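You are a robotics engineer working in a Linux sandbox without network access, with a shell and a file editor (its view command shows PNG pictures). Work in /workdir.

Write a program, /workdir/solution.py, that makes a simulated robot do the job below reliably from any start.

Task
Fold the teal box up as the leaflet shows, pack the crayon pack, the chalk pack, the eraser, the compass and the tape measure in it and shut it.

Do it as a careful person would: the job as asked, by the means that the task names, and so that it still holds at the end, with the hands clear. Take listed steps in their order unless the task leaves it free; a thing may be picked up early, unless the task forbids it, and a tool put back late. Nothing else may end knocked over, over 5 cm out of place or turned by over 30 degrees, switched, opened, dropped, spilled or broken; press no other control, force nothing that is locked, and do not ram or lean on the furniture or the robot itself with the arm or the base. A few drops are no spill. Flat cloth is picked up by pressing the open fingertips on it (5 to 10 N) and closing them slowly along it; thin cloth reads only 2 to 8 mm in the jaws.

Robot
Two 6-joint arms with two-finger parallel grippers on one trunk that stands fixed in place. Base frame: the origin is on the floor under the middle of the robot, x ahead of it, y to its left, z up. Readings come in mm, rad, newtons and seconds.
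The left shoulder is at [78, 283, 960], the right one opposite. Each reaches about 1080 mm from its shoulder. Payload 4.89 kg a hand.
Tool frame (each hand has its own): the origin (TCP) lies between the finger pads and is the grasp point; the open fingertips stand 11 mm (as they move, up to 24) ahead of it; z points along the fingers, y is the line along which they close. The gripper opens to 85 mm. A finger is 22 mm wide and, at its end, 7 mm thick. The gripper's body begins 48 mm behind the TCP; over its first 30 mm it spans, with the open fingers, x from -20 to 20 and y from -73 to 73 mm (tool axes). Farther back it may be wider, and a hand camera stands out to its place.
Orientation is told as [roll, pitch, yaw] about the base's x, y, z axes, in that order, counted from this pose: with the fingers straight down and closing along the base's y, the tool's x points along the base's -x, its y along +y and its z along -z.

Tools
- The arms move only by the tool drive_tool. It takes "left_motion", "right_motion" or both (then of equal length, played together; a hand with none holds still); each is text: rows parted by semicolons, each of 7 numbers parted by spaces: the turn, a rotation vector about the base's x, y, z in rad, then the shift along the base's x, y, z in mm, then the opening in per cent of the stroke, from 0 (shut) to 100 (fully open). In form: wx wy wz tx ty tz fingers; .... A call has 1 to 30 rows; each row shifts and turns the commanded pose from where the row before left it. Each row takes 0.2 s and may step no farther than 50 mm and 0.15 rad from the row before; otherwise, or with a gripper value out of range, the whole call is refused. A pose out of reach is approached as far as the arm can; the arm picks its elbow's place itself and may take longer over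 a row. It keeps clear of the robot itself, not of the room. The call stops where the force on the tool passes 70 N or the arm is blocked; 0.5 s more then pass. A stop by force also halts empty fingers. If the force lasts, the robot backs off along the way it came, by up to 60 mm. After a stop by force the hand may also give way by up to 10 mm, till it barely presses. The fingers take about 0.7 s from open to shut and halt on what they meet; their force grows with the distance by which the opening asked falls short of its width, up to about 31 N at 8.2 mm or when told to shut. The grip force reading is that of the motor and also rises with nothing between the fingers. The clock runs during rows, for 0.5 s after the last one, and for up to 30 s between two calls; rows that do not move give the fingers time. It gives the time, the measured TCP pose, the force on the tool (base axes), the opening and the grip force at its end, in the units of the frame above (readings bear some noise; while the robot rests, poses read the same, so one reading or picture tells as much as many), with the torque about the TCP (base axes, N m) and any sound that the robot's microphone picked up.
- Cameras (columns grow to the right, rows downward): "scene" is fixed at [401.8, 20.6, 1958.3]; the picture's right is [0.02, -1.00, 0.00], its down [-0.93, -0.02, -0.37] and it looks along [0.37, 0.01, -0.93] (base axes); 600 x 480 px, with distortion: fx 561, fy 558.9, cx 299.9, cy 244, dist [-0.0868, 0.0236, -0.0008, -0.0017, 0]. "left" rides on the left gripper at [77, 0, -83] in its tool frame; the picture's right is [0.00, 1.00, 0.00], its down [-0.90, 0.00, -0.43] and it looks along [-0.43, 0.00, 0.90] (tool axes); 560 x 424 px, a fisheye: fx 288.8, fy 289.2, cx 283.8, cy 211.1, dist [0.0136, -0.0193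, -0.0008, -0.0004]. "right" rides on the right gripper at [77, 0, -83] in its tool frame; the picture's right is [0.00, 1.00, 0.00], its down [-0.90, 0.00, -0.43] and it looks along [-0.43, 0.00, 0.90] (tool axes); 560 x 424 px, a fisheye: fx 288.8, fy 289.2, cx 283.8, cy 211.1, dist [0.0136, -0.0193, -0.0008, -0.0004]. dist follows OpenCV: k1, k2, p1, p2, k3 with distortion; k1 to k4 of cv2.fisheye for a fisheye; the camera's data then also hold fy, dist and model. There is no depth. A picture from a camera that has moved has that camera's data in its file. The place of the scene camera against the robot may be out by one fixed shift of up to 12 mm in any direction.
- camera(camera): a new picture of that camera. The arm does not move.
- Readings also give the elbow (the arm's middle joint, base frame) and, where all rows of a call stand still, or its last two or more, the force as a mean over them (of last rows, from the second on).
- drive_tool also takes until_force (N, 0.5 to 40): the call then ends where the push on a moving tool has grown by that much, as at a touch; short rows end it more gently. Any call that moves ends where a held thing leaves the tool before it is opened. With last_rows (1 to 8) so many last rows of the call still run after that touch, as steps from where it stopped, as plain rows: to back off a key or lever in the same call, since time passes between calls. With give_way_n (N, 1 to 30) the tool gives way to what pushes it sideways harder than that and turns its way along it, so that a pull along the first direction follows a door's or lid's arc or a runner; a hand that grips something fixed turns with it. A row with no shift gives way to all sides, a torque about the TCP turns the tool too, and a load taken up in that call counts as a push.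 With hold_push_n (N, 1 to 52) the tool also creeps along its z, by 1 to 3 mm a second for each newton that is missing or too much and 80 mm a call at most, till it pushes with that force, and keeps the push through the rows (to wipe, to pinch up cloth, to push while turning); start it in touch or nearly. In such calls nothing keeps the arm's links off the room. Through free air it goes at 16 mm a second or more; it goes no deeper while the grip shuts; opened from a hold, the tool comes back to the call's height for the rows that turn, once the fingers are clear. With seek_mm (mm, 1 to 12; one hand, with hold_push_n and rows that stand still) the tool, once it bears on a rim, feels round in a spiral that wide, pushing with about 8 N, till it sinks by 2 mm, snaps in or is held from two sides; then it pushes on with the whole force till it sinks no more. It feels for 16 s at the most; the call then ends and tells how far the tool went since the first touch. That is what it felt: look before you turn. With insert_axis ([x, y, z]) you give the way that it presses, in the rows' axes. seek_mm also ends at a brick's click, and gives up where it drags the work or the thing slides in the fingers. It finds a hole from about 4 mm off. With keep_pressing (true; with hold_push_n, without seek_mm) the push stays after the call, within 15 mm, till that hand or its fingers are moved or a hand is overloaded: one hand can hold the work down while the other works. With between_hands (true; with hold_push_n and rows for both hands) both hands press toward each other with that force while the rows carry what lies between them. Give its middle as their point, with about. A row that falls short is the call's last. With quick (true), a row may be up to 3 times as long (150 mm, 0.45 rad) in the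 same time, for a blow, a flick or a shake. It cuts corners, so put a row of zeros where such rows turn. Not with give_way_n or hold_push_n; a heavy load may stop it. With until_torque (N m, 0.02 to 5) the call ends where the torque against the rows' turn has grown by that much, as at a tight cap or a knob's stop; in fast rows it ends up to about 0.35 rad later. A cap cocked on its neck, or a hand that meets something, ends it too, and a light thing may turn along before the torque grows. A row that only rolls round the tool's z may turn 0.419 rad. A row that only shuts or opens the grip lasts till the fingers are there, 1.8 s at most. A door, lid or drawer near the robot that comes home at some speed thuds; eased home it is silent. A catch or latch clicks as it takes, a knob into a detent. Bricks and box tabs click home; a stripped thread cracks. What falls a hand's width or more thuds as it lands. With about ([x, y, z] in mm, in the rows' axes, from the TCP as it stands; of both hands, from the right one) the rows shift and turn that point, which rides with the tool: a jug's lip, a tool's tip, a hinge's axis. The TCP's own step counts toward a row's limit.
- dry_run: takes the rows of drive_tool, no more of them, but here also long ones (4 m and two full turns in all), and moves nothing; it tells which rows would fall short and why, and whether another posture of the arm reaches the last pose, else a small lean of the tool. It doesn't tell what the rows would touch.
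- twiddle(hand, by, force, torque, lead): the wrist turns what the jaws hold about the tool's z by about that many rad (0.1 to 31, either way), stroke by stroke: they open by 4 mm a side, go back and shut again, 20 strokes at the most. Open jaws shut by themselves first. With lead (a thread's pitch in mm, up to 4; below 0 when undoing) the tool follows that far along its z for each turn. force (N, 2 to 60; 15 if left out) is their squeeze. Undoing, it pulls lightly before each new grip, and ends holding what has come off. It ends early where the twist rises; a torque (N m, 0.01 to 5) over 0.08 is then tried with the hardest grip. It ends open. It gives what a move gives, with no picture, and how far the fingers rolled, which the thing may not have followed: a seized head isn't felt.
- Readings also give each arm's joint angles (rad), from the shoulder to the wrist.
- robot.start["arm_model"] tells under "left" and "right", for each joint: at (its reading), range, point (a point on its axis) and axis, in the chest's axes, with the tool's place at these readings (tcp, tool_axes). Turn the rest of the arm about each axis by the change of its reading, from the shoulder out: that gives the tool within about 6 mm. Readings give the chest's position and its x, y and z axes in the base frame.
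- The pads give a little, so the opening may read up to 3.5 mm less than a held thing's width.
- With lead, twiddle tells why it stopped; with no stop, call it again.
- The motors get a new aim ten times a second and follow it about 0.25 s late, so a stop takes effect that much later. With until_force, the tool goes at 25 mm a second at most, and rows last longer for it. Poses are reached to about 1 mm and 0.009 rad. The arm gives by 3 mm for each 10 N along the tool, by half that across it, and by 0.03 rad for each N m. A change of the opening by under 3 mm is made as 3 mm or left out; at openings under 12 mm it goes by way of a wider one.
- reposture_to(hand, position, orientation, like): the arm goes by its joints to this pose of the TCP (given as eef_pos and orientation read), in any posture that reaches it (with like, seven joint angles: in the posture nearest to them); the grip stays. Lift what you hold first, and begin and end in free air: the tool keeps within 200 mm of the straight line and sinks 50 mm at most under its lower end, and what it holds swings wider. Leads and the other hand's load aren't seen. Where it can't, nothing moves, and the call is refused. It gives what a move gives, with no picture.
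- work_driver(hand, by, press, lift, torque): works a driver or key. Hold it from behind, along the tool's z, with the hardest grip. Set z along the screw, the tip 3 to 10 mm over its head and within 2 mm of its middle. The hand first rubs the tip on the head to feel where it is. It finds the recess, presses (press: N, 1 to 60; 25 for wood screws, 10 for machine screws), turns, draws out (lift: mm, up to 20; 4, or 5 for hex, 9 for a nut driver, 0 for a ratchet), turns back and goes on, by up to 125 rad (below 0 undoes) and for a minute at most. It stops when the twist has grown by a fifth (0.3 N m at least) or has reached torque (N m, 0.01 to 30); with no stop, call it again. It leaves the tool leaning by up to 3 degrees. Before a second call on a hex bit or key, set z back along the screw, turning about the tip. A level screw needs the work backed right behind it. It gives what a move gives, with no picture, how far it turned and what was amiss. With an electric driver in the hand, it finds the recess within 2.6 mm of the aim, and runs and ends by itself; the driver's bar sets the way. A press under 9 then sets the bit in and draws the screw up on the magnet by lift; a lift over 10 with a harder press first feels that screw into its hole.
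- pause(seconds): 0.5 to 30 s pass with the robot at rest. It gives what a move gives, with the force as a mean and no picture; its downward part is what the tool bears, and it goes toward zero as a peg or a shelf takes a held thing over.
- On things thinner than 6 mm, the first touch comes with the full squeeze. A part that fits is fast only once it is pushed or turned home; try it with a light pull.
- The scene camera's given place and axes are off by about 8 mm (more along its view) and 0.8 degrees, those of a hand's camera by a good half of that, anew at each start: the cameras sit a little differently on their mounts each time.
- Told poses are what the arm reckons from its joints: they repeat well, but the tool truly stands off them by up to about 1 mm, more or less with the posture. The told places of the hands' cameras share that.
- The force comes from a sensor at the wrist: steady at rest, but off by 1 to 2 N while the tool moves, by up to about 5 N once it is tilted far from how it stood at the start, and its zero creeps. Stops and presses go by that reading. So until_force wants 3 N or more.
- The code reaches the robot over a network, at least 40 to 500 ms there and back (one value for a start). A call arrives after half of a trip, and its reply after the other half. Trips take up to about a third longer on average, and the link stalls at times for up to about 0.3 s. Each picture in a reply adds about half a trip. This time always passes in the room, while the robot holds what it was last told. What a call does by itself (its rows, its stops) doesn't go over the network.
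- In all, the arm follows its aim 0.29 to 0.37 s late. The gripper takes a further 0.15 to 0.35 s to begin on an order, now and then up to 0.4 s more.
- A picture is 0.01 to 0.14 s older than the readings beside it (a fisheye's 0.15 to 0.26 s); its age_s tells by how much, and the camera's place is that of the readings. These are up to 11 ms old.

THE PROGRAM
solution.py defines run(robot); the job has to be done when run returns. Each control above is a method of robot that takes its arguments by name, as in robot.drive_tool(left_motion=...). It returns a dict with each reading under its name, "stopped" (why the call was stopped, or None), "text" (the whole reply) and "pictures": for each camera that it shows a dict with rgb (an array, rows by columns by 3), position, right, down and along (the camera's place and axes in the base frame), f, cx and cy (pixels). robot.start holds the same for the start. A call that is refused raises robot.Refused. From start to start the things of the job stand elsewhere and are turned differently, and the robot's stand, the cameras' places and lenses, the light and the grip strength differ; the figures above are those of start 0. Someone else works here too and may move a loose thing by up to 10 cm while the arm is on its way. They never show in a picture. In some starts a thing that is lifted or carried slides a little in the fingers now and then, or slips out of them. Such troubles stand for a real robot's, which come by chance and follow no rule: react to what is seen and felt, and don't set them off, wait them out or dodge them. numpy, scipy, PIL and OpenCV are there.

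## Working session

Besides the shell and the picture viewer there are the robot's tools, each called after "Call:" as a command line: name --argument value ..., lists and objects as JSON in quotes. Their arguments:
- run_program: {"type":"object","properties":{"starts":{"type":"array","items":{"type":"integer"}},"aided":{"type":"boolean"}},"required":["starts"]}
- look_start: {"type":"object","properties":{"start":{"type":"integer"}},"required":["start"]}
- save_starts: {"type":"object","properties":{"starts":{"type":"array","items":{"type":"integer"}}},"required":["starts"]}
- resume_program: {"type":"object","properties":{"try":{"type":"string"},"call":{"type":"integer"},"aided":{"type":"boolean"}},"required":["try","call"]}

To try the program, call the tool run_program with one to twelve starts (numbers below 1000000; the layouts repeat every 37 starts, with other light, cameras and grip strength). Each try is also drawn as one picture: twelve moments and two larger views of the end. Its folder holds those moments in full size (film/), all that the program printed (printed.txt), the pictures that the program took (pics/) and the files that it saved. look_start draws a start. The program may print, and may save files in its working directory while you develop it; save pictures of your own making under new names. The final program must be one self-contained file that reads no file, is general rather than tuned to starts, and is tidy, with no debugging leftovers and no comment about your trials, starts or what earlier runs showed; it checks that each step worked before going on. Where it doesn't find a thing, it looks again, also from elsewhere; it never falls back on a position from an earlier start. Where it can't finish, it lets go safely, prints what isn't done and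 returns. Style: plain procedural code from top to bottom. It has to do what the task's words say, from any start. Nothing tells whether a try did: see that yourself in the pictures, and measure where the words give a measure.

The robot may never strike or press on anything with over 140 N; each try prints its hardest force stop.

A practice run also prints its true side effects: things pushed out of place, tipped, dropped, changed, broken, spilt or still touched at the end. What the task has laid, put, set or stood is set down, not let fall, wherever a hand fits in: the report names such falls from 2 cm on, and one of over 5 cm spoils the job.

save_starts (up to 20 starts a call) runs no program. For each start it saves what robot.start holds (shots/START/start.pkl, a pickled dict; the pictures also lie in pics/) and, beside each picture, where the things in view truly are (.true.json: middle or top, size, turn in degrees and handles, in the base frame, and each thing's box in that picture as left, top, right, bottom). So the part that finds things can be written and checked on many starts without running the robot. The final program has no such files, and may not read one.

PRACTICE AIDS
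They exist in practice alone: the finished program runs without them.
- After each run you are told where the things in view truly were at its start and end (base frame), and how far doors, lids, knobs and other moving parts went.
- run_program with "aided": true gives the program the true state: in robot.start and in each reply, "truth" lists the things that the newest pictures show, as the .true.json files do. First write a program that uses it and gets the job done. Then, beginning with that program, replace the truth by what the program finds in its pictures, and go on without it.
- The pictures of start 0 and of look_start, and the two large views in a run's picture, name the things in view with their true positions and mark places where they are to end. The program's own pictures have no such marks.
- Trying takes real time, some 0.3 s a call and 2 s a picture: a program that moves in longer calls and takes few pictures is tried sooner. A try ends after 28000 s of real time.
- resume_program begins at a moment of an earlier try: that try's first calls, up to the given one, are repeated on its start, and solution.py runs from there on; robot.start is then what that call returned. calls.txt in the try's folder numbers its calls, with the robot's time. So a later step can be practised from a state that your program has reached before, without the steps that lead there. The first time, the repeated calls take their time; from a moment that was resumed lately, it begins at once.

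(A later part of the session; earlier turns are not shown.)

View /workdir/v/a.png

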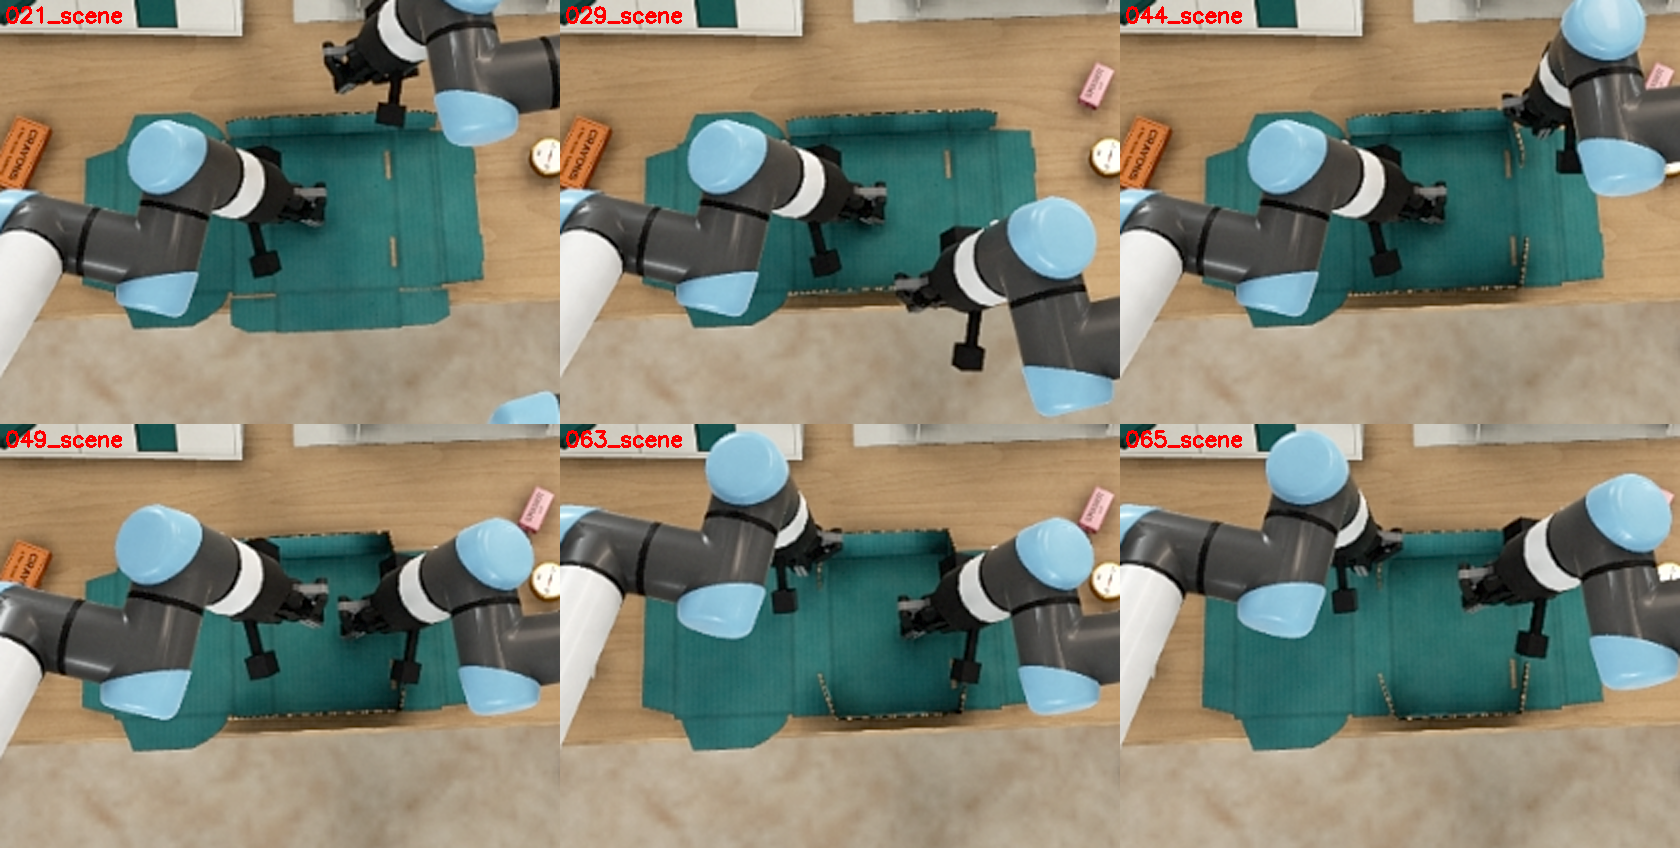

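```bash
cd /workdir && ls && ls runs && cat solution.py && cat dev/lib.py && cat dev/st.py
```

```text
dev
pics
runs
shots
solution.py
start0
v
003_start3
004_start3
005_start3
006_start3
007_start3
008_start3
009_start3
010_start3
011_start3
012_start3
013_start3
import sys; sys.path.insert(0,'/workdir/dev')
from st import *
def run(robot):
    init(robot); setbox((762.3,-54.4),.35*D)
    move({R:[tip((0,-200,130),lean(R,0))],L:[tip((0,100,130),lean(L,30))]},tag=None); relook()
    hold(L,0,45,35,a=35)
    Rm=lean(R,0); H0=np.array((0,-78.2,0))
    crack(R,H0,-V,99.8,Rm,F=13,th=40); relook()
    move({R:[arcpt(H0,-V,99.8,t,Rm,pre=3,h=9) for t in range(8,61,6)]},tag='60')
    def at(t,r): return corner(H0-V*(r*np.cos(t*D)+1.5)+Z*(1.5+r*np.sin(t*D)),Rm,[V,-Z])
    move({R:[at(t,86) for t in (65,72,80)]},tag='80')
    move({R:[at(t,86) for t in (90,)]},tag='90');relook()
    def top(t,r): return corner(np.array([0,-76+r*np.sin(t*D)-1.5*np.cos(t*D),50+r*np.cos(t*D)+3*np.sin(t*D)]),Rm,[V,-Z])
    for t in (15,30,45,60,75,90,105):
        move({R:[top(t-7,37),top(t,37)]},tag=f'top{t}')
    relook(); cam('right')
import numpy as np, cv2, time
from scipy.spatial.transform import Rotation as Rot
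np.set_printoptions(precision=1,suppress=True,linewidth=200)
R0=np.diag([-1.,1,-1]); D=np.pi/180
H=('left','right')
class G: pass
g=G()
import builtins
def print(*a):
    with open('log.txt','a') as f: builtins.print(*a,file=f)
def init(robot):
    g.robot=robot; g.r=robot.start; g.cmd={h:pose(h) for h in H}
    g.grip={h:(0 if g.r[h+'_opening']<6 and g.r[h+'_gripper_force']>10 else min(100,g.r[h+'_opening']/.85)) for h in H}
    g.T={}; upd(robot.start)
def upd(r):
    t=r.get('truth')
    if t:
        if isinstance(t,dict): t=t['things']
        g.now={x['name']:x for x in t}
        for x in t: g.T[x['name']]=x
def pose(h):
    r=g.r; return np.array(r[h+'_eef_pos']), Rot.from_euler('xyz',r[h+'_orientation']).as_matrix()@R0
def force(h): return np.array(g.r[h+'_ft_force'])
def angles():
    return ' '.join(f"{n[9:].replace('left','L').replace('right','R').replace(' ','')}={t['now']:.0f}" for n,t in sorted(g.now.items()) if 'now' in t and abs(t['now'])>0.5)
def boxtxt():
    b=g.now.get('teal box'); return f"box {b['centre']} {b['yaw']} t{b['tilt']}" if b else ''
def cam(c):
    r=g.robot.camera(camera=c); upd(r); return r['pictures'][c]
def tiplen(gp):
    o=gp*.85
    return float(np.interp(o,[0,20,40,60,85],[24.5,24,22,18.5,11]))
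def steps(h,way,mm,rad):
    p,R=g.cmd[h]; gp=g.grip[h]; out=[]
    for w in way:
        p1,R1=w[0],w[1]; gp=w[2] if len(w)>2 and w[2] is not None else gp
        out.append((np.asarray(p1,float)-p,Rot.from_matrix(R1@R.T).as_rotvec(),gp)); p,R=np.asarray(p1,float),R1
    return out
def move(ways,mm=45,rad=.14,tag='',**kw):
    S={h:steps(h,w,mm,rad) for h,w in ways.items()}
    n=len(next(iter(S.values()))); rows={h:[] for h in S}
    for i in range(n):
        k=int(max(max(np.linalg.norm(S[h][i][0])/mm,np.linalg.norm(S[h][i][1])/rad) for h in S)-1e-6)+1
        for h in S:
            d,w,gp=S[h][i]; rows[h]+=[np.r_[w/k,d/k,gp]]*k
    N=len(next(iter(rows.values()))); ok=True
    for a in range(0,N,30):
        r=g.robot.drive_tool(**{h+'_motion':';'.join(' '.join(f'{x:.5f}' for x in row) for row in rows[h][a:a+30]) for h in rows},**kw)
        g.r=r; upd(r)
        short=[l for l in r['text'].split('\n') if not l.startswith(('left_','right_','chest','clock','left joints','right joints'))]
        for h in rows:
            for row in rows[h][a:a+30]:
                p,R=g.cmd[h]; g.cmd[h]=(p+row[3:6],Rot.from_rotvec(row[:3]).as_matrix()@R); g.grip[h]=row[6]
        if r['stopped'] or any('out of reach' in s for s in short):
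            for h in rows: g.cmd[h]=pose(h)
            ok=False; break
    for h in rows:
        if np.linalg.norm(pose(h)[0]-g.cmd[h][0])>3 and np.linalg.norm(force(h))<3 and kw.get('sync',True): g.cmd[h]=(pose(h)[0],g.cmd[h][1])
    if 'hold_push_n' in kw or 'give_way_n' in kw:
        for h in rows: g.cmd[h]=pose(h)
    if tag is not None:
        print(f"[{g.r['clock']:.0f}] {tag}",*[f"{h[0]}: p{tobox(pose(h)[0])} e{pose(h)[0]-g.cmd[h][0]} F{g.B[:3,:3].T@force(h)} o{g.r[h+'_opening']}" for h in ways],angles(),boxtxt(),*[x[:110].replace('the force on the tool changed by as much as was asked; the commanded pose now lies on the row','UF')[:90] for x in short])
    return ok
def setbox(c,yaw):
    g.B=np.eye(4); g.B[:3,:3]=Rot.from_euler('z',yaw).as_matrix(); g.B[:3,3]=[c[0],c[1],740]
def box_from_truth():
    T=g.T; b=T['teal box inside']; c=np.array(b['top'][:2]); a=b['yaw']*D
    ref={'teal box lid flap':(0,266),'teal box lid':(0,123),'teal box inner wall':(0,-133),'teal box left lid wing':(-97,194.7),'teal box right lid wing':(97,194.7),'teal box left back ear':(-126.2,71.6),'teal box right back ear':(126.2,71.6),'teal box left front ear':(-126.2,-75),'teal box right front ear':(126.2,-75),'teal box back wall':(0,75),'teal box front wall':(0,-78.2),'teal box wall top':(0,-126.2),'teal box left side':(-101.3,-1.7),'teal box right side':(101.3,-1.7)}
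    A=[(0,0),(0,-1.6)];Bq=[c,T['teal box']['centre'][:2]]
    for n,v in ref.items():
        if n in T and abs(T[n]['pivot'][2]-741.2)<1: A.append(v);Bq.append(T[n]['pivot'][:2])
    A=np.array(A,float);Bq=np.array(Bq,float); a0=A-A.mean(0); b0=Bq-Bq.mean(0)
    if len(A)>3: a=np.arctan2((a0[:,0]*b0[:,1]-a0[:,1]*b0[:,0]).sum(),(a0*b0).sum())
    R=np.array([[np.cos(a),-np.sin(a)],[np.sin(a),np.cos(a)]]); c=Bq.mean(0)-R@A.mean(0)
    setbox(c,a); print('box',c,a/D,len(A))
def tobox(p): return g.B[:3,:3].T@(np.asarray(p)-g.B[:3,3])
def W(p): return g.B[:3,:3]@np.asarray(p,float)+g.B[:3,3]
def ori(yaw=0,lean=(0,0)):
    """box frame; yaw deg about own axis; lean: wrist leans toward (du,dv), length = degrees"""
    return g.B[:3,:3]@Rot.from_rotvec(np.array([-lean[1],lean[0],0])*D).as_matrix()@Rot.from_euler('z',yaw*D).as_matrix()@R0
def tip(p,R,gp=0,off=(0,0)):
    """pose that puts the tool point (off x, off y, tip) at box point p"""
    return (W(p)-R@np.array([off[0],off[1],tiplen(gp)]),R,gp)
def rel(h,d,gp=None):
    p,R=g.cmd[h]; return (p+g.B[:3,:3]@np.asarray(d,float),R,gp)
from lib import *
Z=np.array([0,0,1.]); U=np.array([1.,0,0]); V=np.array([0,1.,0])
L,R='left','right'
def lean(h,a,du=0,yaw=0): return ori(yaw,(du,a if h==L else -a))
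def corner(p,Rm,dirs,gp=0):
    """pose with the shut fingertip reaching just to box point p along each of dirs (orthogonal)"""
    Rb=g.B[:3,:3].T@Rm; p=np.array(p,float)
    for n in dirs:
        n=np.asarray(n,float); p=p-n*(11*abs(n@Rb[:,0])+6*abs(n@Rb[:,1]))
    return tip(p,Rm,gp)
def up(h,z=110):
    p,Rm=g.cmd[h]; p=p.copy(); p[2]=max(p[2],740+z); return (p,Rm)
def hold(h,u,v,F=45,a=30,du=0):
    Rm=lean(h,a,du)
    move({h:[up(h),corner((u,v,90),Rm,[-Z]),corner((u,v,5),Rm,[-Z])]},tag=None)
    move({h:[g.cmd[h]]*6},hold_push_n=F,keep_pressing=True,insert_axis=[0,0,-1],tag='hold')
def wait(s):
    if s>=.5: g.r=g.robot.pause(seconds=s); upd(g.r)
def arcpt(H0,out,Lp,th,Rm,pre=0,h=7):
    c,s=np.cos(th*D),np.sin(th*D)
    if th<=60: a,z=Lp*c+1.5*s-pre,max(.5,1.5+Lp*s-1.5*c-h)
    else: r=Lp-8; a,z=r*c+1.5*s+max(0,c)*8,1.5+r*s-1.5*c
    return corner(H0+out*a+Z*z,Rm,[-out,-Z])
def crack(h,H0,out,Lp,Rm,F=22,th=33):
    H0=np.array(H0,float)
    move({h:[up(h),corner(H0+out*(Lp+5)+Z*80,Rm,[-out,-Z]),corner(H0+out*(Lp+5)+Z*4,Rm,[-out,-Z])]},tag=None)
    move({h:[rel(h,(0,0,-8))]},mm=2,until_force=4,tag='table')
    move({h:[rel(h,-out*5-Z*.7)]},tag=None)
    p0=g.cmd[h][0]; Bm=g.B[:3,:3]
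    way=[g.cmd[h]]*5+[(p0+Bm@(-out*Lp*(1-np.cos(t*D))+Z*(Lp*np.sin(t*D)+2)),Rm) for t in np.linspace(th/6,th,6)]
    move({h:way},hold_push_n=F,insert_axis=list(Bm@-out),tag='crack')
    move({h:[rel(h,out*4-Z*5),corner(H0+out*(Lp+5)+Z*8,Rm,[-out,-Z]),corner(H0+out*(Lp+4)+Z*.5,Rm,[-out,-Z])]},tag='released')
def bend(h,H0,out,Lp,Rm,over,dwell,th0=8):
    H0=np.array(H0,float)
    ths=list(np.arange(th0,60,6))+list(np.linspace(60,over,9))
    move({h:[arcpt(H0,out,Lp,t,Rm,pre=3) for t in ths]},tag='bent')
    wait(dwell); print('  dwelt',angles(),force(h))
    move({h:[arcpt(H0,out,Lp,t,Rm) for t in np.linspace(over,65,5)]+[up(h,100)]*0},tag=None)
    move({h:[up(h,100)]},tag='free')
def ear(h,su,sv,over,dwell,Rm,z=26,r=42):
    H0=np.array([su*101.3,-75 if sv<0 else 71.5,z])
    def at(t,rr=r):
        d=sv*V*np.cos(t*D)-su*U*np.sin(t*D); n=-sv*V*np.sin(t*D)-su*U*np.cos(t*D)
        return corner(H0+d*rr-n*1.5,Rm,[n])
    s=at(-22)
    move({h:[up(h),(s[0]+Z*70,Rm,0),s]},tag=None)
    move({h:[at(t) for t in np.linspace(-10,over,14)]},tag='ear')
    wait(dwell); print('  dwelt',angles())
    move({h:[at(t) for t in np.linspace(over,60,5)]},tag=None)
    move({h:[up(h,100)]},tag='free')
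def drag(c,yaw):
    way={}; pts={R:(0,-40),L:(0,215)}
    for h in H:
        Rm=lean(h,20); way[h]=[up(h),corner((*pts[h],60),Rm,[-Z]),corner((*pts[h],6),Rm,[-Z]),corner((*pts[h],0),Rm,[-Z])]
    move(way,tag='dragdown')
    c0=g.B[:2,3].copy(); y0=np.arctan2(g.B[1,0],g.B[0,0]); way={h:[] for h in H}
    for t in np.linspace(0,1,13)[1:]:
        setbox(c0+(np.array(c)-c0)*t,y0+(yaw-y0)*t)
        for h in H: way[h].append(corner((*pts[h],0),lean(h,20),[-Z]))
    move(way,tag='dragged')
    move({h:[up(h,150)] for h in H},tag=None)
def relook():
    g.T={}; cam('scene'); box_from_truth()

def park(h,z=150):
    move({h:[up(h,z)]},tag=None)
    p,Rm=g.cmd[h]; v=330 if h==L else -230
    move({h:[tip((-20,v,z),lean(h,10))]},tag=None)
```

```bash
cd /workdir && cat dev/geo.py dev/cam.py dev/mont.py dev/kin.py dev/edge.py dev/zoom.py; cat runs/013*/log.txt; ls runs/013* runs/013*/*
```

```text
import json,pickle,numpy as np,collections
def truth(i):
    T={}
    for c in ('scene','left','right'):
        for t in json.load(open(f'/workdir/shots/{i}/pics/000_{c}.true.json'))['things']: T[t['name']]=t
    return T
if __name__=='__main__':
    acc=collections.defaultdict(lambda:collections.defaultdict(list))
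    for i in range(37):
        T=truth(i); b=T['teal box inside']; 
        a=np.radians(b['yaw'])
        c=np.array(b['top'][:2])
        if 'teal box lid flap' in T:
            d=np.array(T['teal box lid flap']['centre'][:2])-c; a=np.arctan2(d[1],d[0])-np.pi/2
        R=np.array([[np.cos(a),np.sin(a)],[-np.sin(a),np.cos(a)]])
        for n,t in T.items():
            if n.startswith('teal'):
                for k in ('centre','pivot'):
                    if k in t: acc[n][k].append(np.r_[R@(np.array(t[k][:2])-c),t[k][2]])
                if 'handles' in t: acc[n]['h'].append(np.r_[R@(np.array(t['handles'][0][:2])-c),0])
                if 'axis' in t: acc[n]['axis'].append(np.r_[R@np.array(t['axis'][:2]),0]); acc[n]['so'].append(t['shut_open'])
    for n in acc:
        print(n,len(acc[n]['centre']),{k:np.round(np.median(v,0),1).tolist() for k,v in acc[n].items() if len(v)})
    print(truth(1))
import numpy as np, cv2
def project(pic, P):
    P=np.asarray(P,float); d=P-np.array(pic['position'])
    x=d@np.array(pic['right']); y=d@np.array(pic['down']); z=d@np.array(pic['along'])
    k=pic['dist']
    if pic['model']=='fisheye':
        r=np.hypot(x,y)+1e-9; th=np.arctan2(r,z); t2=th*th
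        s=th*(1+t2*(k[0]+t2*(k[1]+t2*(k[2]+t2*k[3]))))/r
        u,v=x*s,y*s
    else:
        a,b=x/z,y/z; r2=a*a+b*b; s=1+r2*(k[0]+r2*(k[1]+r2*k[4]))
        u=a*s+2*k[2]*a*b+k[3]*(r2+2*a*a); v=b*s+k[2]*(r2+2*b*b)+2*k[3]*a*b
    return np.stack([pic['cx']+pic['f']*u,pic['cy']+pic['fy']*v],-1)
def rect(pic,c,a,xr,yr,res,z=743):
    xs=np.arange(xr[0],xr[1],res); ys=np.arange(yr[0],yr[1],res)
    X,Y=np.meshgrid(xs,ys,indexing='ij')
    P=np.stack([c[0]+X*np.cos(a)-Y*np.sin(a),c[1]+X*np.sin(a)+Y*np.cos(a),np.full_like(X,z)],-1)
    uv=project(pic,P).astype(np.float32)
    return cv2.remap(pic['rgb'],uv[...,0],uv[...,1],cv2.INTER_CUBIC)
import sys, cv2, numpy as np
def mont(files, cols, scale=1.0, labels=None):
    ims=[cv2.imread(f) if isinstance(f,str) else f for f in files]
    h=max(i.shape[0] for i in ims); w=max(i.shape[1] for i in ims)
    rows=(len(ims)+cols-1)//cols
    out=np.zeros((rows*h,cols*w,3),np.uint8)
    for k,i in enumerate(ims):
        out[(k//cols)*h:(k//cols)*h+i.shape[0],(k%cols)*w:(k%cols)*w+i.shape[1]]=i
        if labels: cv2.putText(out,str(labels[k]),((k%cols)*w+5,(k//cols)*h+22),0,0.7,(0,0,255),2)
    if scale!=1: out=cv2.resize(out,None,fx=scale,fy=scale,interpolation=cv2.INTER_AREA if scale<1 else cv2.INTER_CUBIC)
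    return out
if __name__=='__main__':
    cv2.imwrite(sys.argv[1],mont(sys.argv[4:],int(sys.argv[2]),float(sys.argv[3]),labels=[f.split('/')[-1][:-4] for f in sys.argv[4:]]))
import numpy as np, pickle
from scipy.spatial.transform import Rotation as Rot
AM=pickle.load(open('/workdir/shots/3/start.pkl','rb'))['arm_model']
R0=np.diag([-1.,1,-1]); D=np.pi/180
IDX=[0,1,3,4,5,6]
def rotm(a,t):
    K=np.array([[0,-a[2],a[1]],[a[2],0,-a[0]],[-a[1],a[0],0]]); return np.eye(3)+np.sin(t)*K+(1-np.cos(t))*K@K
def fk(h,q):
    m=AM[h]; R=np.eye(3); t=np.array([0,0,960.]); pts=[];ax=[]
    for k,i in enumerate(IDX):
        a=np.array(m['axis'][i]); a/=np.linalg.norm(a); p=np.array(m['point'][i])
        pts.append(R@p+t); ax.append(R@a)
        Q=rotm(a,q[k]-m['at'][i]); t=t+R@(p-Q@p); R=R@Q
    return R@np.array(m['tcp'])+t, R@np.array(m['tool_axes']).T, np.array(pts), np.array(ax)
def ik(h,p,R,q0=None):
    m=AM[h]; lo,hi=np.array(m['range'])[IDX].T
    q=np.array(m['at'])[IDX] if q0 is None else q0.copy()
    for it in range(80):
        p1,R1,pts,ax=fk(h,q); e=np.r_[(p-p1)/300,Rot.from_matrix(R@R1.T).as_rotvec()]
        if np.linalg.norm(e)<1e-4: break
        J=np.r_[np.cross(ax,p1-pts).T/300,ax.T]
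        dq=J.T@np.linalg.solve(J@J.T+1e-3*np.eye(6),e); dq*=min(1,.3/np.abs(dq).max()); q=np.clip(q+dq,lo,hi)
    return q,np.linalg.norm(e)*300
def ori(yaw=0,lean=(0,0)):
    return Rot.from_rotvec(np.array([-lean[1],lean[0],0])*D).as_matrix()@Rot.from_euler('z',yaw*D).as_matrix()@R0
if __name__=='__main__':
    for lean in [(0,0),(0,-15),(0,-30),(0,-45),(-10,-30),(-15,0),(-30,0),(15,0),(0,15)]:
        R=ori(0,lean); row=[]
        for y in (-300,-200,-100,0,100,200,300):
            q=None;best=0
            for x in range(600,1200,10):
                q,e=ik('right',np.array([x,y,740.])-R[:,2]*24,R,q)
                if e>1 or q[2]<.25: break
                best=x
            row.append(best)
        print(lean,row)
import sys; sys.path.insert(0,'dev')
from cam import *; from geo import truth; import pickle
for i in range(37):
    s=pickle.load(open(f'shots/{i}/start.pkl','rb')); b=truth(i)['teal box']
    im=cv2.GaussianBlur(rect(s['pictures']['scene'],(0,0),0,(500.,780),(-400.,600),2,740).astype(np.float32),(0,0),1)
    l=np.log(im+10); d=(l[3:]-l[:-3]); sat=d[...,0]-d[...,2]
    best=[]
    for sl in np.arange(-.05,.051,.005):
        M=np.float32([[1,0,0],[sl,1,-sl*200]]); w=cv2.warpAffine(sat,M,sat.shape[::-1],flags=cv2.WARP_INVERSE_MAP|cv2.INTER_LINEAR)
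        sc=np.clip(w,-.1,.1).mean(1); best.append((sc.max(),500+2*sc.argmax()+3,sl))
    m=max(best); print(i,b['centre'][:2],b['yaw'],'edge',m[1],round(m[2],3),round(float(m[0]),3),'d',b['centre'][0]-m[1], end=' | ' if i%2==0 else '\n')
import sys,glob,json; sys.path.insert(0,'/workdir/dev')
from cam import *; from mont import mont
# usage: zoom.py run cols pattern... ; scene pictures are cropped round (x,y)
run=sorted(glob.glob('/workdir/runs/'+sys.argv[1]+'*'))[-1]; cols=int(sys.argv[2]); fs=[]
for p in sys.argv[3:]:
    if p.startswith('-'): fs+=sorted(glob.glob(run+'/pics/*.png'))[int(p):]
    else: fs+=sorted(glob.glob(run+'/'+('' if '/' in p else 'pics/')+p+'*.png'))
ims=[]
for f in fs:
    im=cv2.imread(f)
    if im.shape[1]==600:
        c=json.load(open(run+'/pics/000_scene.json')); u,v=project(c,[740,20,770]).astype(int)
        u=min(max(u,140),460); v=min(max(v,106),374)
        im=cv2.resize(im[v-106:v+106,u-140:u+140],None,fx=2,fy=2,interpolation=cv2.INTER_CUBIC)
    ims.append(np.clip(255*(im/255.)**.75,0,255).astype(np.uint8))
cv2.imwrite('/workdir/v/a.png',mont(ims,cols,1,[f.split('/')[-1][:-4] for f in fs]))
box [762.3 -54.3] 0.27469111086704817 7
[140] hold l: p[ 0.7 59.3 24.2] e[0. 0. 0.] F[-8.7  2.  34.9] o0.0 Lbackear=72 Lfrontear=79 Lside=73 Rbackear=74 Rfrontear=78 Rside=72 box [763.0, -56.0, 741.0] 0.0 t0
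[144] table r: p[  -0.1 -189.    24.5] e[0. 0. 0.] F[0.  0.  1.6] o0.0 Lbackear=72 Lfrontear=79 Lside=73 Rbackear=74 Rside=72 box [763.0, -56.0, 741.0] 0.0 t0 stopped in row 4 (right hand): the force on the tool changed by as much as was asked; the 
[148] crack r: p[  -0.5 -160.4   89.9] e[0. 0. 0.] F[ 0.3 -0.4  0. ] o0.0 Lbackear=72 Lfrontear=79 Lside=73 Rbackear=74 Rside=72 box [763.0, -56.0, 741.0] 0.0 t0
[151] released r: p[   0.6 -187.6   25.4] e[0.6 0.4 0.4] F[ 0.1 -0.2 -0.1] o0.0 Lbackear=72 Lfrontear=79 Lside=73 Rbackear=74 Rside=72 box [763.0, -56.0, 741.0] 0.0 t0
box [763.4 -54.6] 0.20624965657360583 8
[154] 60 r: p[   0.5 -137.8   99.6] e[0.5 0.4 0.7] F[ 0.2  0.1 -0.2] o0.0 Lbackear=72 Lfrontear=79 Rbackear=74 Rfrontear=78 Rside=72 box [763.0, -56.0, 741.0] 0.0 t0
[155] 80 r: p[   0.6 -100.2  111. ] e[0.6 0.4 0.3] F[ 0.1 -0.4 -0.3] o0.0 Lbackear=72 Lfrontear=79 Rbackear=74 Rfrontear=78 Rside=72 box [763.0, -56.0, 741.0] 0.0 t0
[156] 90 r: p[  1.4 -85.9 111.9] e[ 1.4 -0.2 -0.1] F[ 0.4 -0.5 -0.3] o0.0 Lbackear=72 Lfrontear=79 Lside=73 Rbackear=74 Rfrontear=78 Rside=72 box [763.0, -56.0, 741.0] 0.0 t0
box [763.4 -54.5] 0.1862628374728616 7
[158] top15 r: p[  0.5 -74.2 111.3] e[ 0.5 -0.3  0.3] F[ 0.2 -0.1 -0.2] o0.0 Lbackear=72 Lfrontear=79 Lside=73 Rbackear=74 Rfrontear=78 Rside=72 box [763.0, -56.0, 741.0] 0.0 t0
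[160] top30 r: p[  0.6 -65.1 108.8] e[ 0.6 -0.3  0.8] F[ 0.5 -0.2  0. ] o0.0 Lbackear=72 Lfrontear=79 Lside=73 Rbackear=74 Rfrontear=78 Rside=72 box [764.0, -56.0, 741.0] 0.0 t0
[161] top45 r: p[  0.6 -57.2 103. ] e[ 0.6 -0.3  0.2] F[ 0.6 -0.3 -0.3] o0.0 Lbackear=72 Lfrontear=79 Lside=73 Rbackear=74 Rfrontear=78 Rside=72 box [764.0, -56.0, 741.0] 0.0 t0
[162] top60 r: p[  0.4 -51.1  96.1] e[ 0.4 -0.4  0.5] F[ 0.8 -0.3  0. ] o0.0 Lbackear=72 Lfrontear=79 Lside=73 Rbackear=74 Rfrontear=78 Rside=72 box [764.0, -56.0, 741.0] 0.0 t0
[163] top75 r: p[  0.1 -47.   87.4] e[ 0.1 -0.3  0.4] F[ 0.5 -0.1  0.2] o0.0 Lbackear=72 Lfrontear=79 Lside=73 Rbackear=74 Rfrontear=78 Rside=72 box [764.0, -56.0, 741.0] 0.0 t0
[165] top90 r: p[  1.  -45.2  77.4] e[ 1.  -0.2 -0.1] F[ 0.8 -0.1  0.2] o0.0 Lbackear=72 Lfrontear=79 Lside=73 Rbackear=74 Rfrontear=78 Rside=72 box [764.0, -56.0, 741.0] 0.0 t0
[166] top105 r: p[  1.1 -46.3  68.2] e[ 1.1 -0.4  0.4] F[ 0.3 -0.   0.1] o0.0 Lbackear=72 Lfrontear=79 Lside=73 Rbackear=74 Rfrontear=78 Rside=72 box [764.0, -56.0, 741.0] 0.0 t0
box [763.7 -54.5] 0.14010498835469504 7
runs/013_start3/calls.txt
runs/013_start3/film.png
runs/013_start3/log.txt
runs/013_start3/printed.txt
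runs/013_start3/solution.py

runs/013_start3:
calls.txt
film
film.png
log.txt
pics
printed.txt
solution.py

runs/013_start3/film:
00_0s.png
01_13s.png
02_24s.png
03_71s.png
04_83s.png
05_95s.png
06_106s.png
07_119s.png
08_133s.png
09_151s.png
10_166s.png
11_167s.png

runs/013_start3/pics:
067_scene.json
067_scene.png
069_scene.json
069_scene.png
078_scene.json
078_scene.png
082_scene.json
082_scene.png
091_scene.json
091_scene.png
092_right.json
092_right.png
```

View /workdir/runs/013_start3/film.png

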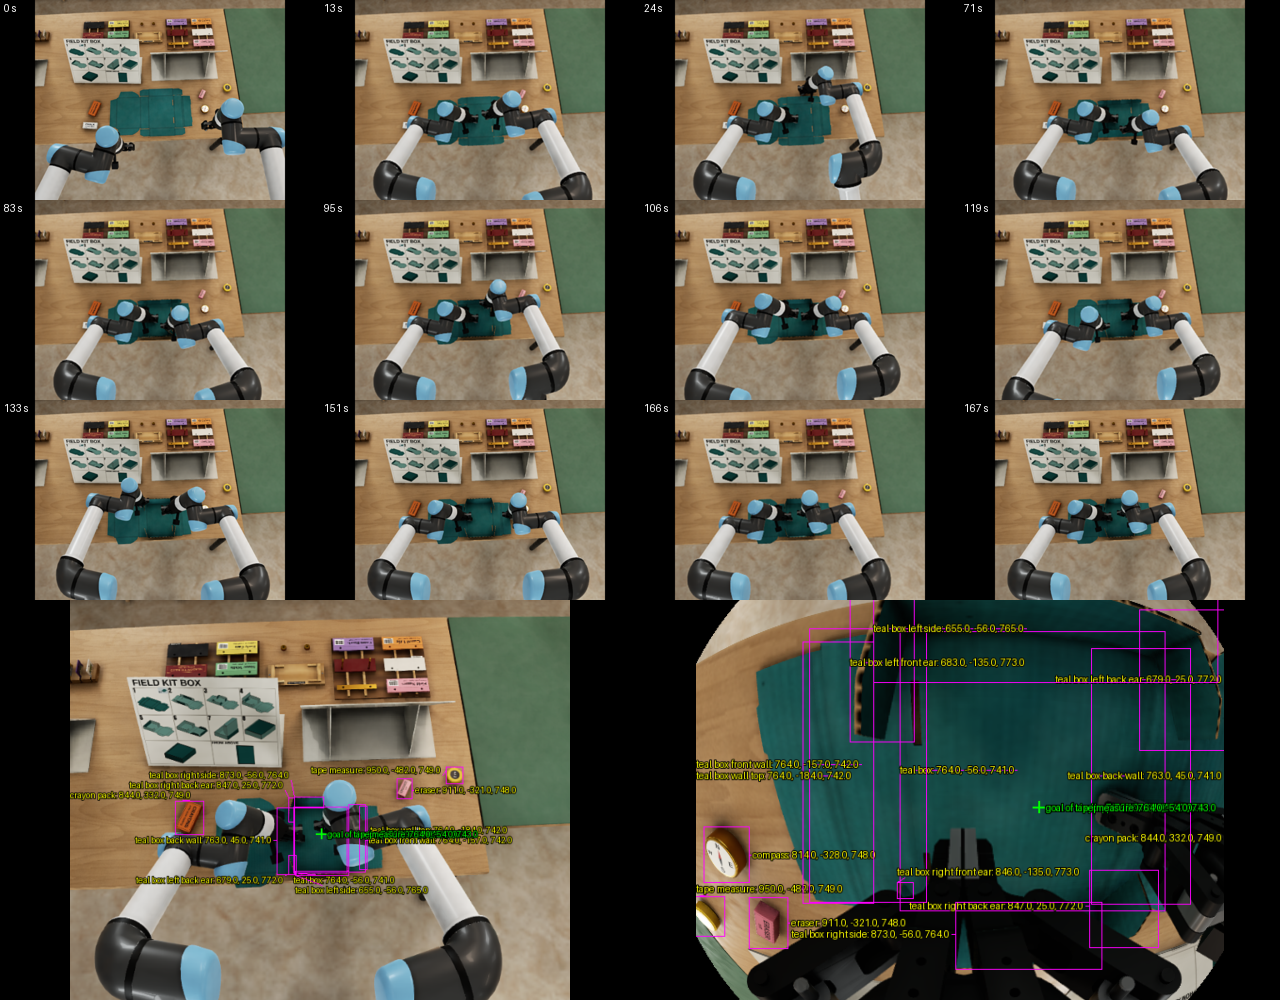

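View /workdir/v/blank_raw.png

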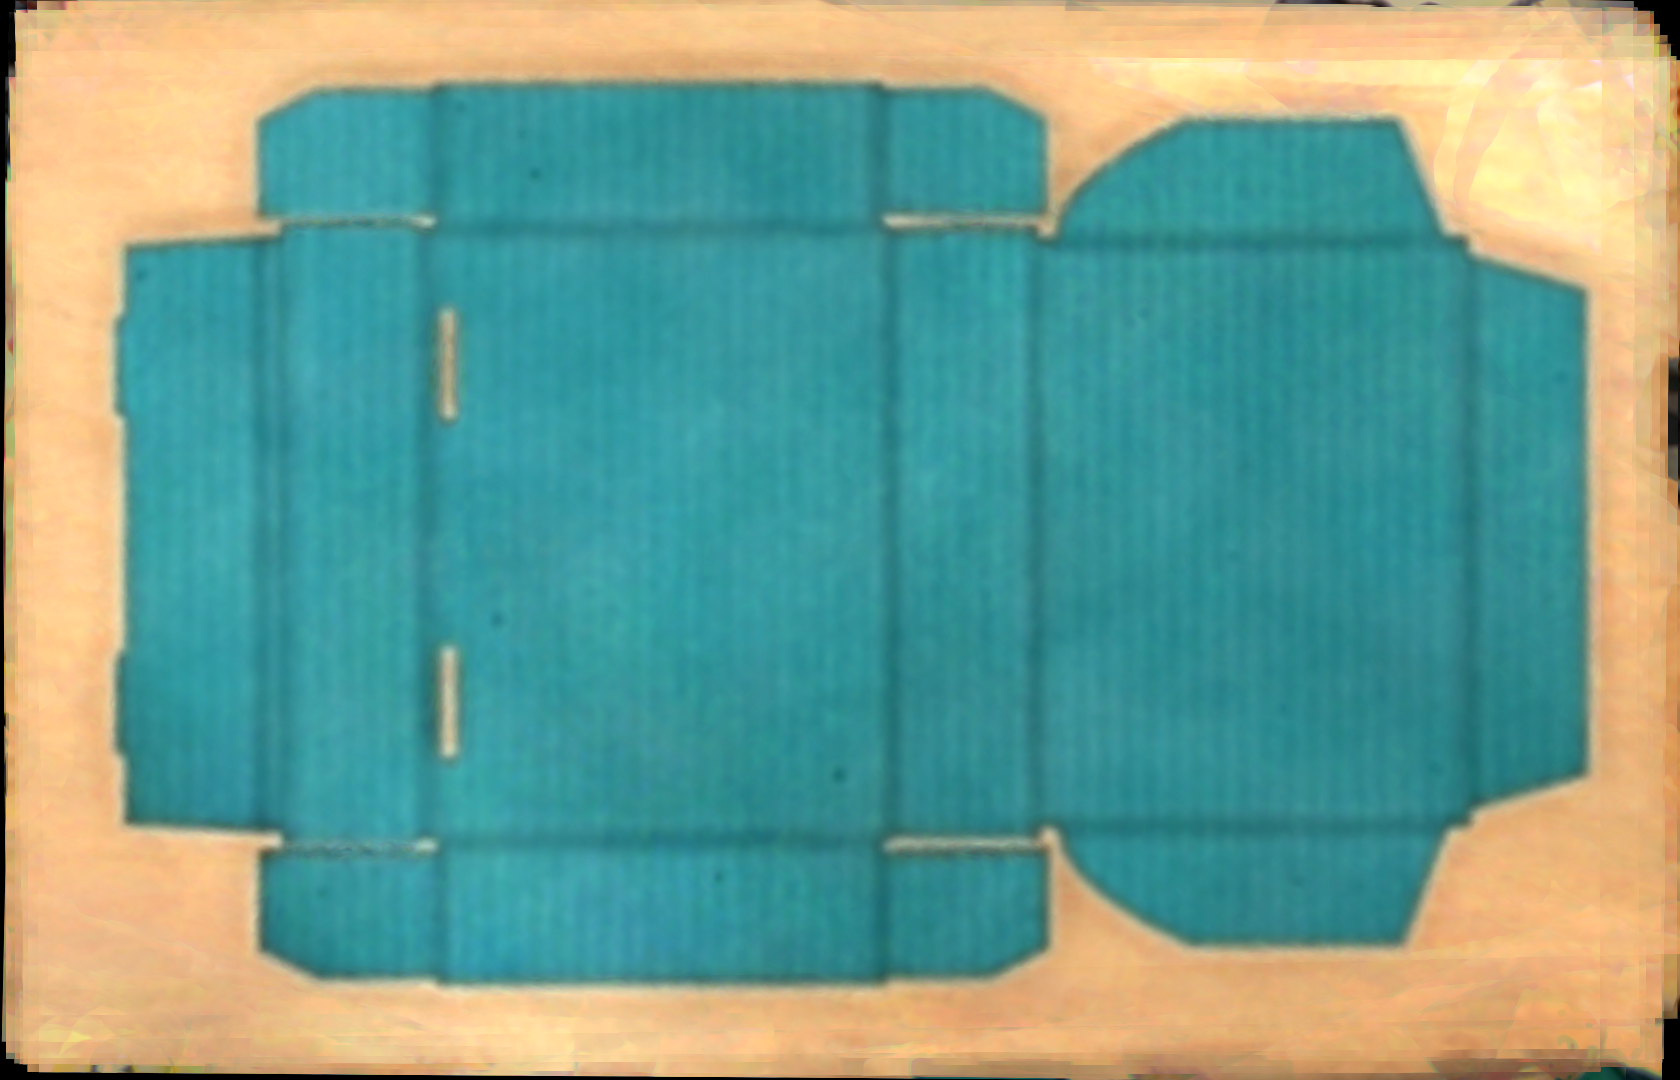

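```bash
cd /workdir && cat runs/012*/log.txt | cut -c1-260; cat runs/012*/solution.py; cat runs/013*/printed.txt | cut -c1-400 | head -60
```

```text
box [811.7 -65.9] -0.3010133200056649 11
[3] dragdown l: p[  0.  223.5  27.1] e[0.1 0.1 2. ] F[-0.8 -0.   4.3] o0.0 r: p[ -0.  -48.4  27. ] e[-0.  -0.   1.9] F[-0.2  0.5  3.3] o0.0  box [812.0, -67.0, 741.0] 0.0 t0
[6] dragged l: p[  1.  222.8  26.9] e[ 1.  -0.6  1.8] F[2.4 0.8 5. ] o0.0 r: p[  0.5 -49.3  27.1] e[ 0.5 -0.9  2. ] F[ 2.9 -1.2  3.8] o0.0  box [759.0, -56.0, 741.0] 0.0 t0
box [758.5 -54. ] 0.3386545544449174 11
[13] hold l: p[-9.5 27.2 24.5] e[0. 0. 0.] F[-11.8   4.7  43.8] o0.0  box [759.0, -56.0, 741.0] 0.0 t0
[18] table r: p[166.2 -25.3  24.1] e[0. 0. 0.] F[ 0.8  0.9 -0.7] o0.0  box [759.0, -56.0, 741.0] 0.0 t0 stopped in row 4 (right hand): the force on the tool changed by as much as was asked; the 
[23] crack r: p[147.3 -25.3  52. ] e[0. 0. 0.] F[ 0.8  0.7 -0.9] o0.0 Rside=7 box [759.0, -56.0, 741.0] 0.0 t0
[24] released r: p[164.9 -25.5  25.4] e[-0.4 -0.1  0.2] F[1.  1.1 0.2] o0.0 Rside=7 box [759.0, -56.0, 741.0] 0.0 t0
[29] bent r: p[ 83.4 -25.1  56.3] e[1.1 0.3 2. ] F[ 4.  -0.2  1.7] o0.0 Rbackear=-1 Rfrontear=-1 Rside=135 box [759.0, -56.0, 741.0] 0.0 t0
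  dwelt Rbackear=-2 Rfrontear=-2 Rside=135 [4.  0.1 1.5]
[47] free r: p[134.3 -24.9 100.1] e[-0.1  0.5  0.1] F[ 0.5  0.6 -0.8] o0.0 Rbackear=-1 Rfrontear=-1 Rside=80 box [760.0, -56.0, 741.0] 0.0 t0
box [759.6 -54.7] 0.3000183864653631 9
[51] near r: p[-159.5  -24.5   17.9] e[-2.3  0.8 -0.8] F[-7.5 -0.3  0.2] o0.0 Rbackear=-1 Rside=80 box [760.0, -56.0, 741.0] 0.0 t0
[55] bent r: p[-82.6 -24.6  55.1] e[-0.3  0.7  0.8] F[-2.2  0.6  3.4] o0.0 Lbackear=-1 Lfrontear=-1 Lside=135 Rbackear=-1 Rside=80 box [760.0, -56.0, 741.0] 0.0 t0
  dwelt Lbackear=-2 Lfrontear=-2 Lside=136 Rbackear=-1 Rside=80 [-1.1  0.2  2.8]
[74] free r: p[-133.9  -25.5   99.7] e[ 0.4 -0.1 -0.3] F[ 1.   0.4 -1. ] o0.0 Lbackear=-1 Lfrontear=-1 Lside=81 Rbackear=-1 Rside=80 box [761.0, -56.0, 741.0] 0.0 t0
box [760.7 -54.8] 0.38610693839719407 8
[80] ear r: p[-65.9 -51.4  49.7] e[-0.1  0.6 -0.6] F[ 0.9 -0.8  0. ] o0.0 Lbackear=-1 Lfrontear=140 Lside=80 Rbackear=-1 Rside=80 box [761.0, -56.0, 741.0] 0.0 t0
  dwelt Lbackear=-1 Lfrontear=140 Lside=79 Rbackear=-1 Rside=80
[86] free r: p[ -70.5 -110.    99.8] e[ 0.5 -0.1 -0.2] F[ 0.6  0.1 -0.6] o0.0 Lbackear=-1 Lfrontear=79 Lside=78 Rbackear=-1 Rside=80 box [761.0, -56.0, 741.0] 0.0 t0
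[92] ear r: p[ 66.1 -52.4  50.8] e[ 0.3 -0.4  0.5] F[ 0.3 -0.4  0. ] o0.0 Lbackear=-1 Lfrontear=79 Lside=78 Rfrontear=138 Rside=79 box [761.0, -56.0, 741.0] 0.0 t0
  dwelt Lbackear=-1 Lfrontear=79 Lside=78 Rfrontear=138 Rside=78
[98] free r: p[  70.7 -110.6  100.5] e[-0.3 -0.6  0.5] F[ 0.6 -0.  -0.6] o0.0 Lbackear=-1 Lfrontear=79 Lside=78 Rfrontear=78 Rside=77 box [761.0, -56.0, 741.0] 0.0 t0
box [761.3 -54.8] 0.3083190870465917 8
[105] hold r: p[ -0.1 -27.6  24.6] e[0. 0. 0.] F[-6.8 -0.6 25.8] o0.0 Lbackear=-1 Lfrontear=79 Lside=78 Rfrontear=78 Rside=77 box [762.0, -56.0, 741.0] 0.0 t0
box [761.6 -54.5] 0.24254561568404692 8
[113] ear l: p[-65.6  48.4  27.9] e[  0.2  -0.1 -22.4] F[0.2 1.  0.3] o0.0 Lbackear=141 Lfrontear=79 Lside=80 Rfrontear=78 Rside=77 box [762.0, -56.0, 741.0] 0.0 t0
  dwelt Lbackear=141 Lfrontear=79 Lside=80 Rfrontear=78 Rside=77
[119] free l: p[-70.6 106.1  77.2] e[  0.4  -0.3 -22.8] F[ 0.2  0.1 -0.6] o0.0 Lbackear=72 Lfrontear=79 Lside=73 Rfrontear=78 Rside=77 box [762.0, -56.0, 741.0] 0.0 t0
[125] ear l: p[65.6 48.  27.9] e[ -0.2  -0.5 -22.4] F[-0.4  2.   1.4] o0.0 Lfrontear=79 Lside=73 Rbackear=142 Rfrontear=78 Rside=82 box [762.0, -56.0, 741.0] 0.0 t0
  dwelt Lfrontear=79 Lside=73 Rbackear=142 Rfrontear=78 Rside=82
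[131] free l: p[ 71.3 105.8  77.4] e[  0.3  -0.6 -22.6] F[ 0.3  0.1 -0.2] o0.0 Lfrontear=79 Lside=73 Rbackear=74 Rfrontear=78 Rside=72 box [762.0, -56.0, 741.0] 0.0 t0
box [762.3 -54.4] 0.41151006897956244 8
[133] end r: p[ -1.3 -28.3 137.2] e[ -0.2  -0.3 -12.8] F[ 1.1  0.3 -1.4] o0.0 Lfrontear=79 Lside=73 Rbackear=74 Rfrontear=78 Rside=72 box [762.0, -56.0, 741.0] 0.0 t0
box [762.3 -54.4] 0.3323262321742724 8
import sys; sys.path.insert(0,'/workdir/dev')
from st import *
def run(robot):
    init(robot); box_from_truth()
    drag((732,-50),0); relook()
    hold(L,-10,15)
    Rm=lean(R,25)
    crack(R,(101.3,-15,0),U,49,Rm); 
    bend(R,(101.3,-15,0),U,49,Rm,139,15); relook()
    H0=np.array((-101.3,-15,0))
    move({R:[corner(H0-U*56+Z*80,Rm,[U,-Z]),corner(H0-U*56-Z*6,Rm,[U,-Z]),corner(H0-U*45-Z*6,Rm,[U,-Z])]},tag='near')
    bend(R,H0,-U,49,Rm,139,15,th0=15); relook()
    ear(R,-1,-1,145,2,lean(R,8)); ear(R,1,-1,145,2,lean(R,8)); relook()
    move({L:[up(L,150)]},tag=None)
    hold(R,0,-15,25); relook()
    ear(L,-1,1,145,2,lean(L,8)); ear(L,1,1,145,2,lean(L,8)); relook()
    move({R:[up(R,150)]},tag='end');relook()
```

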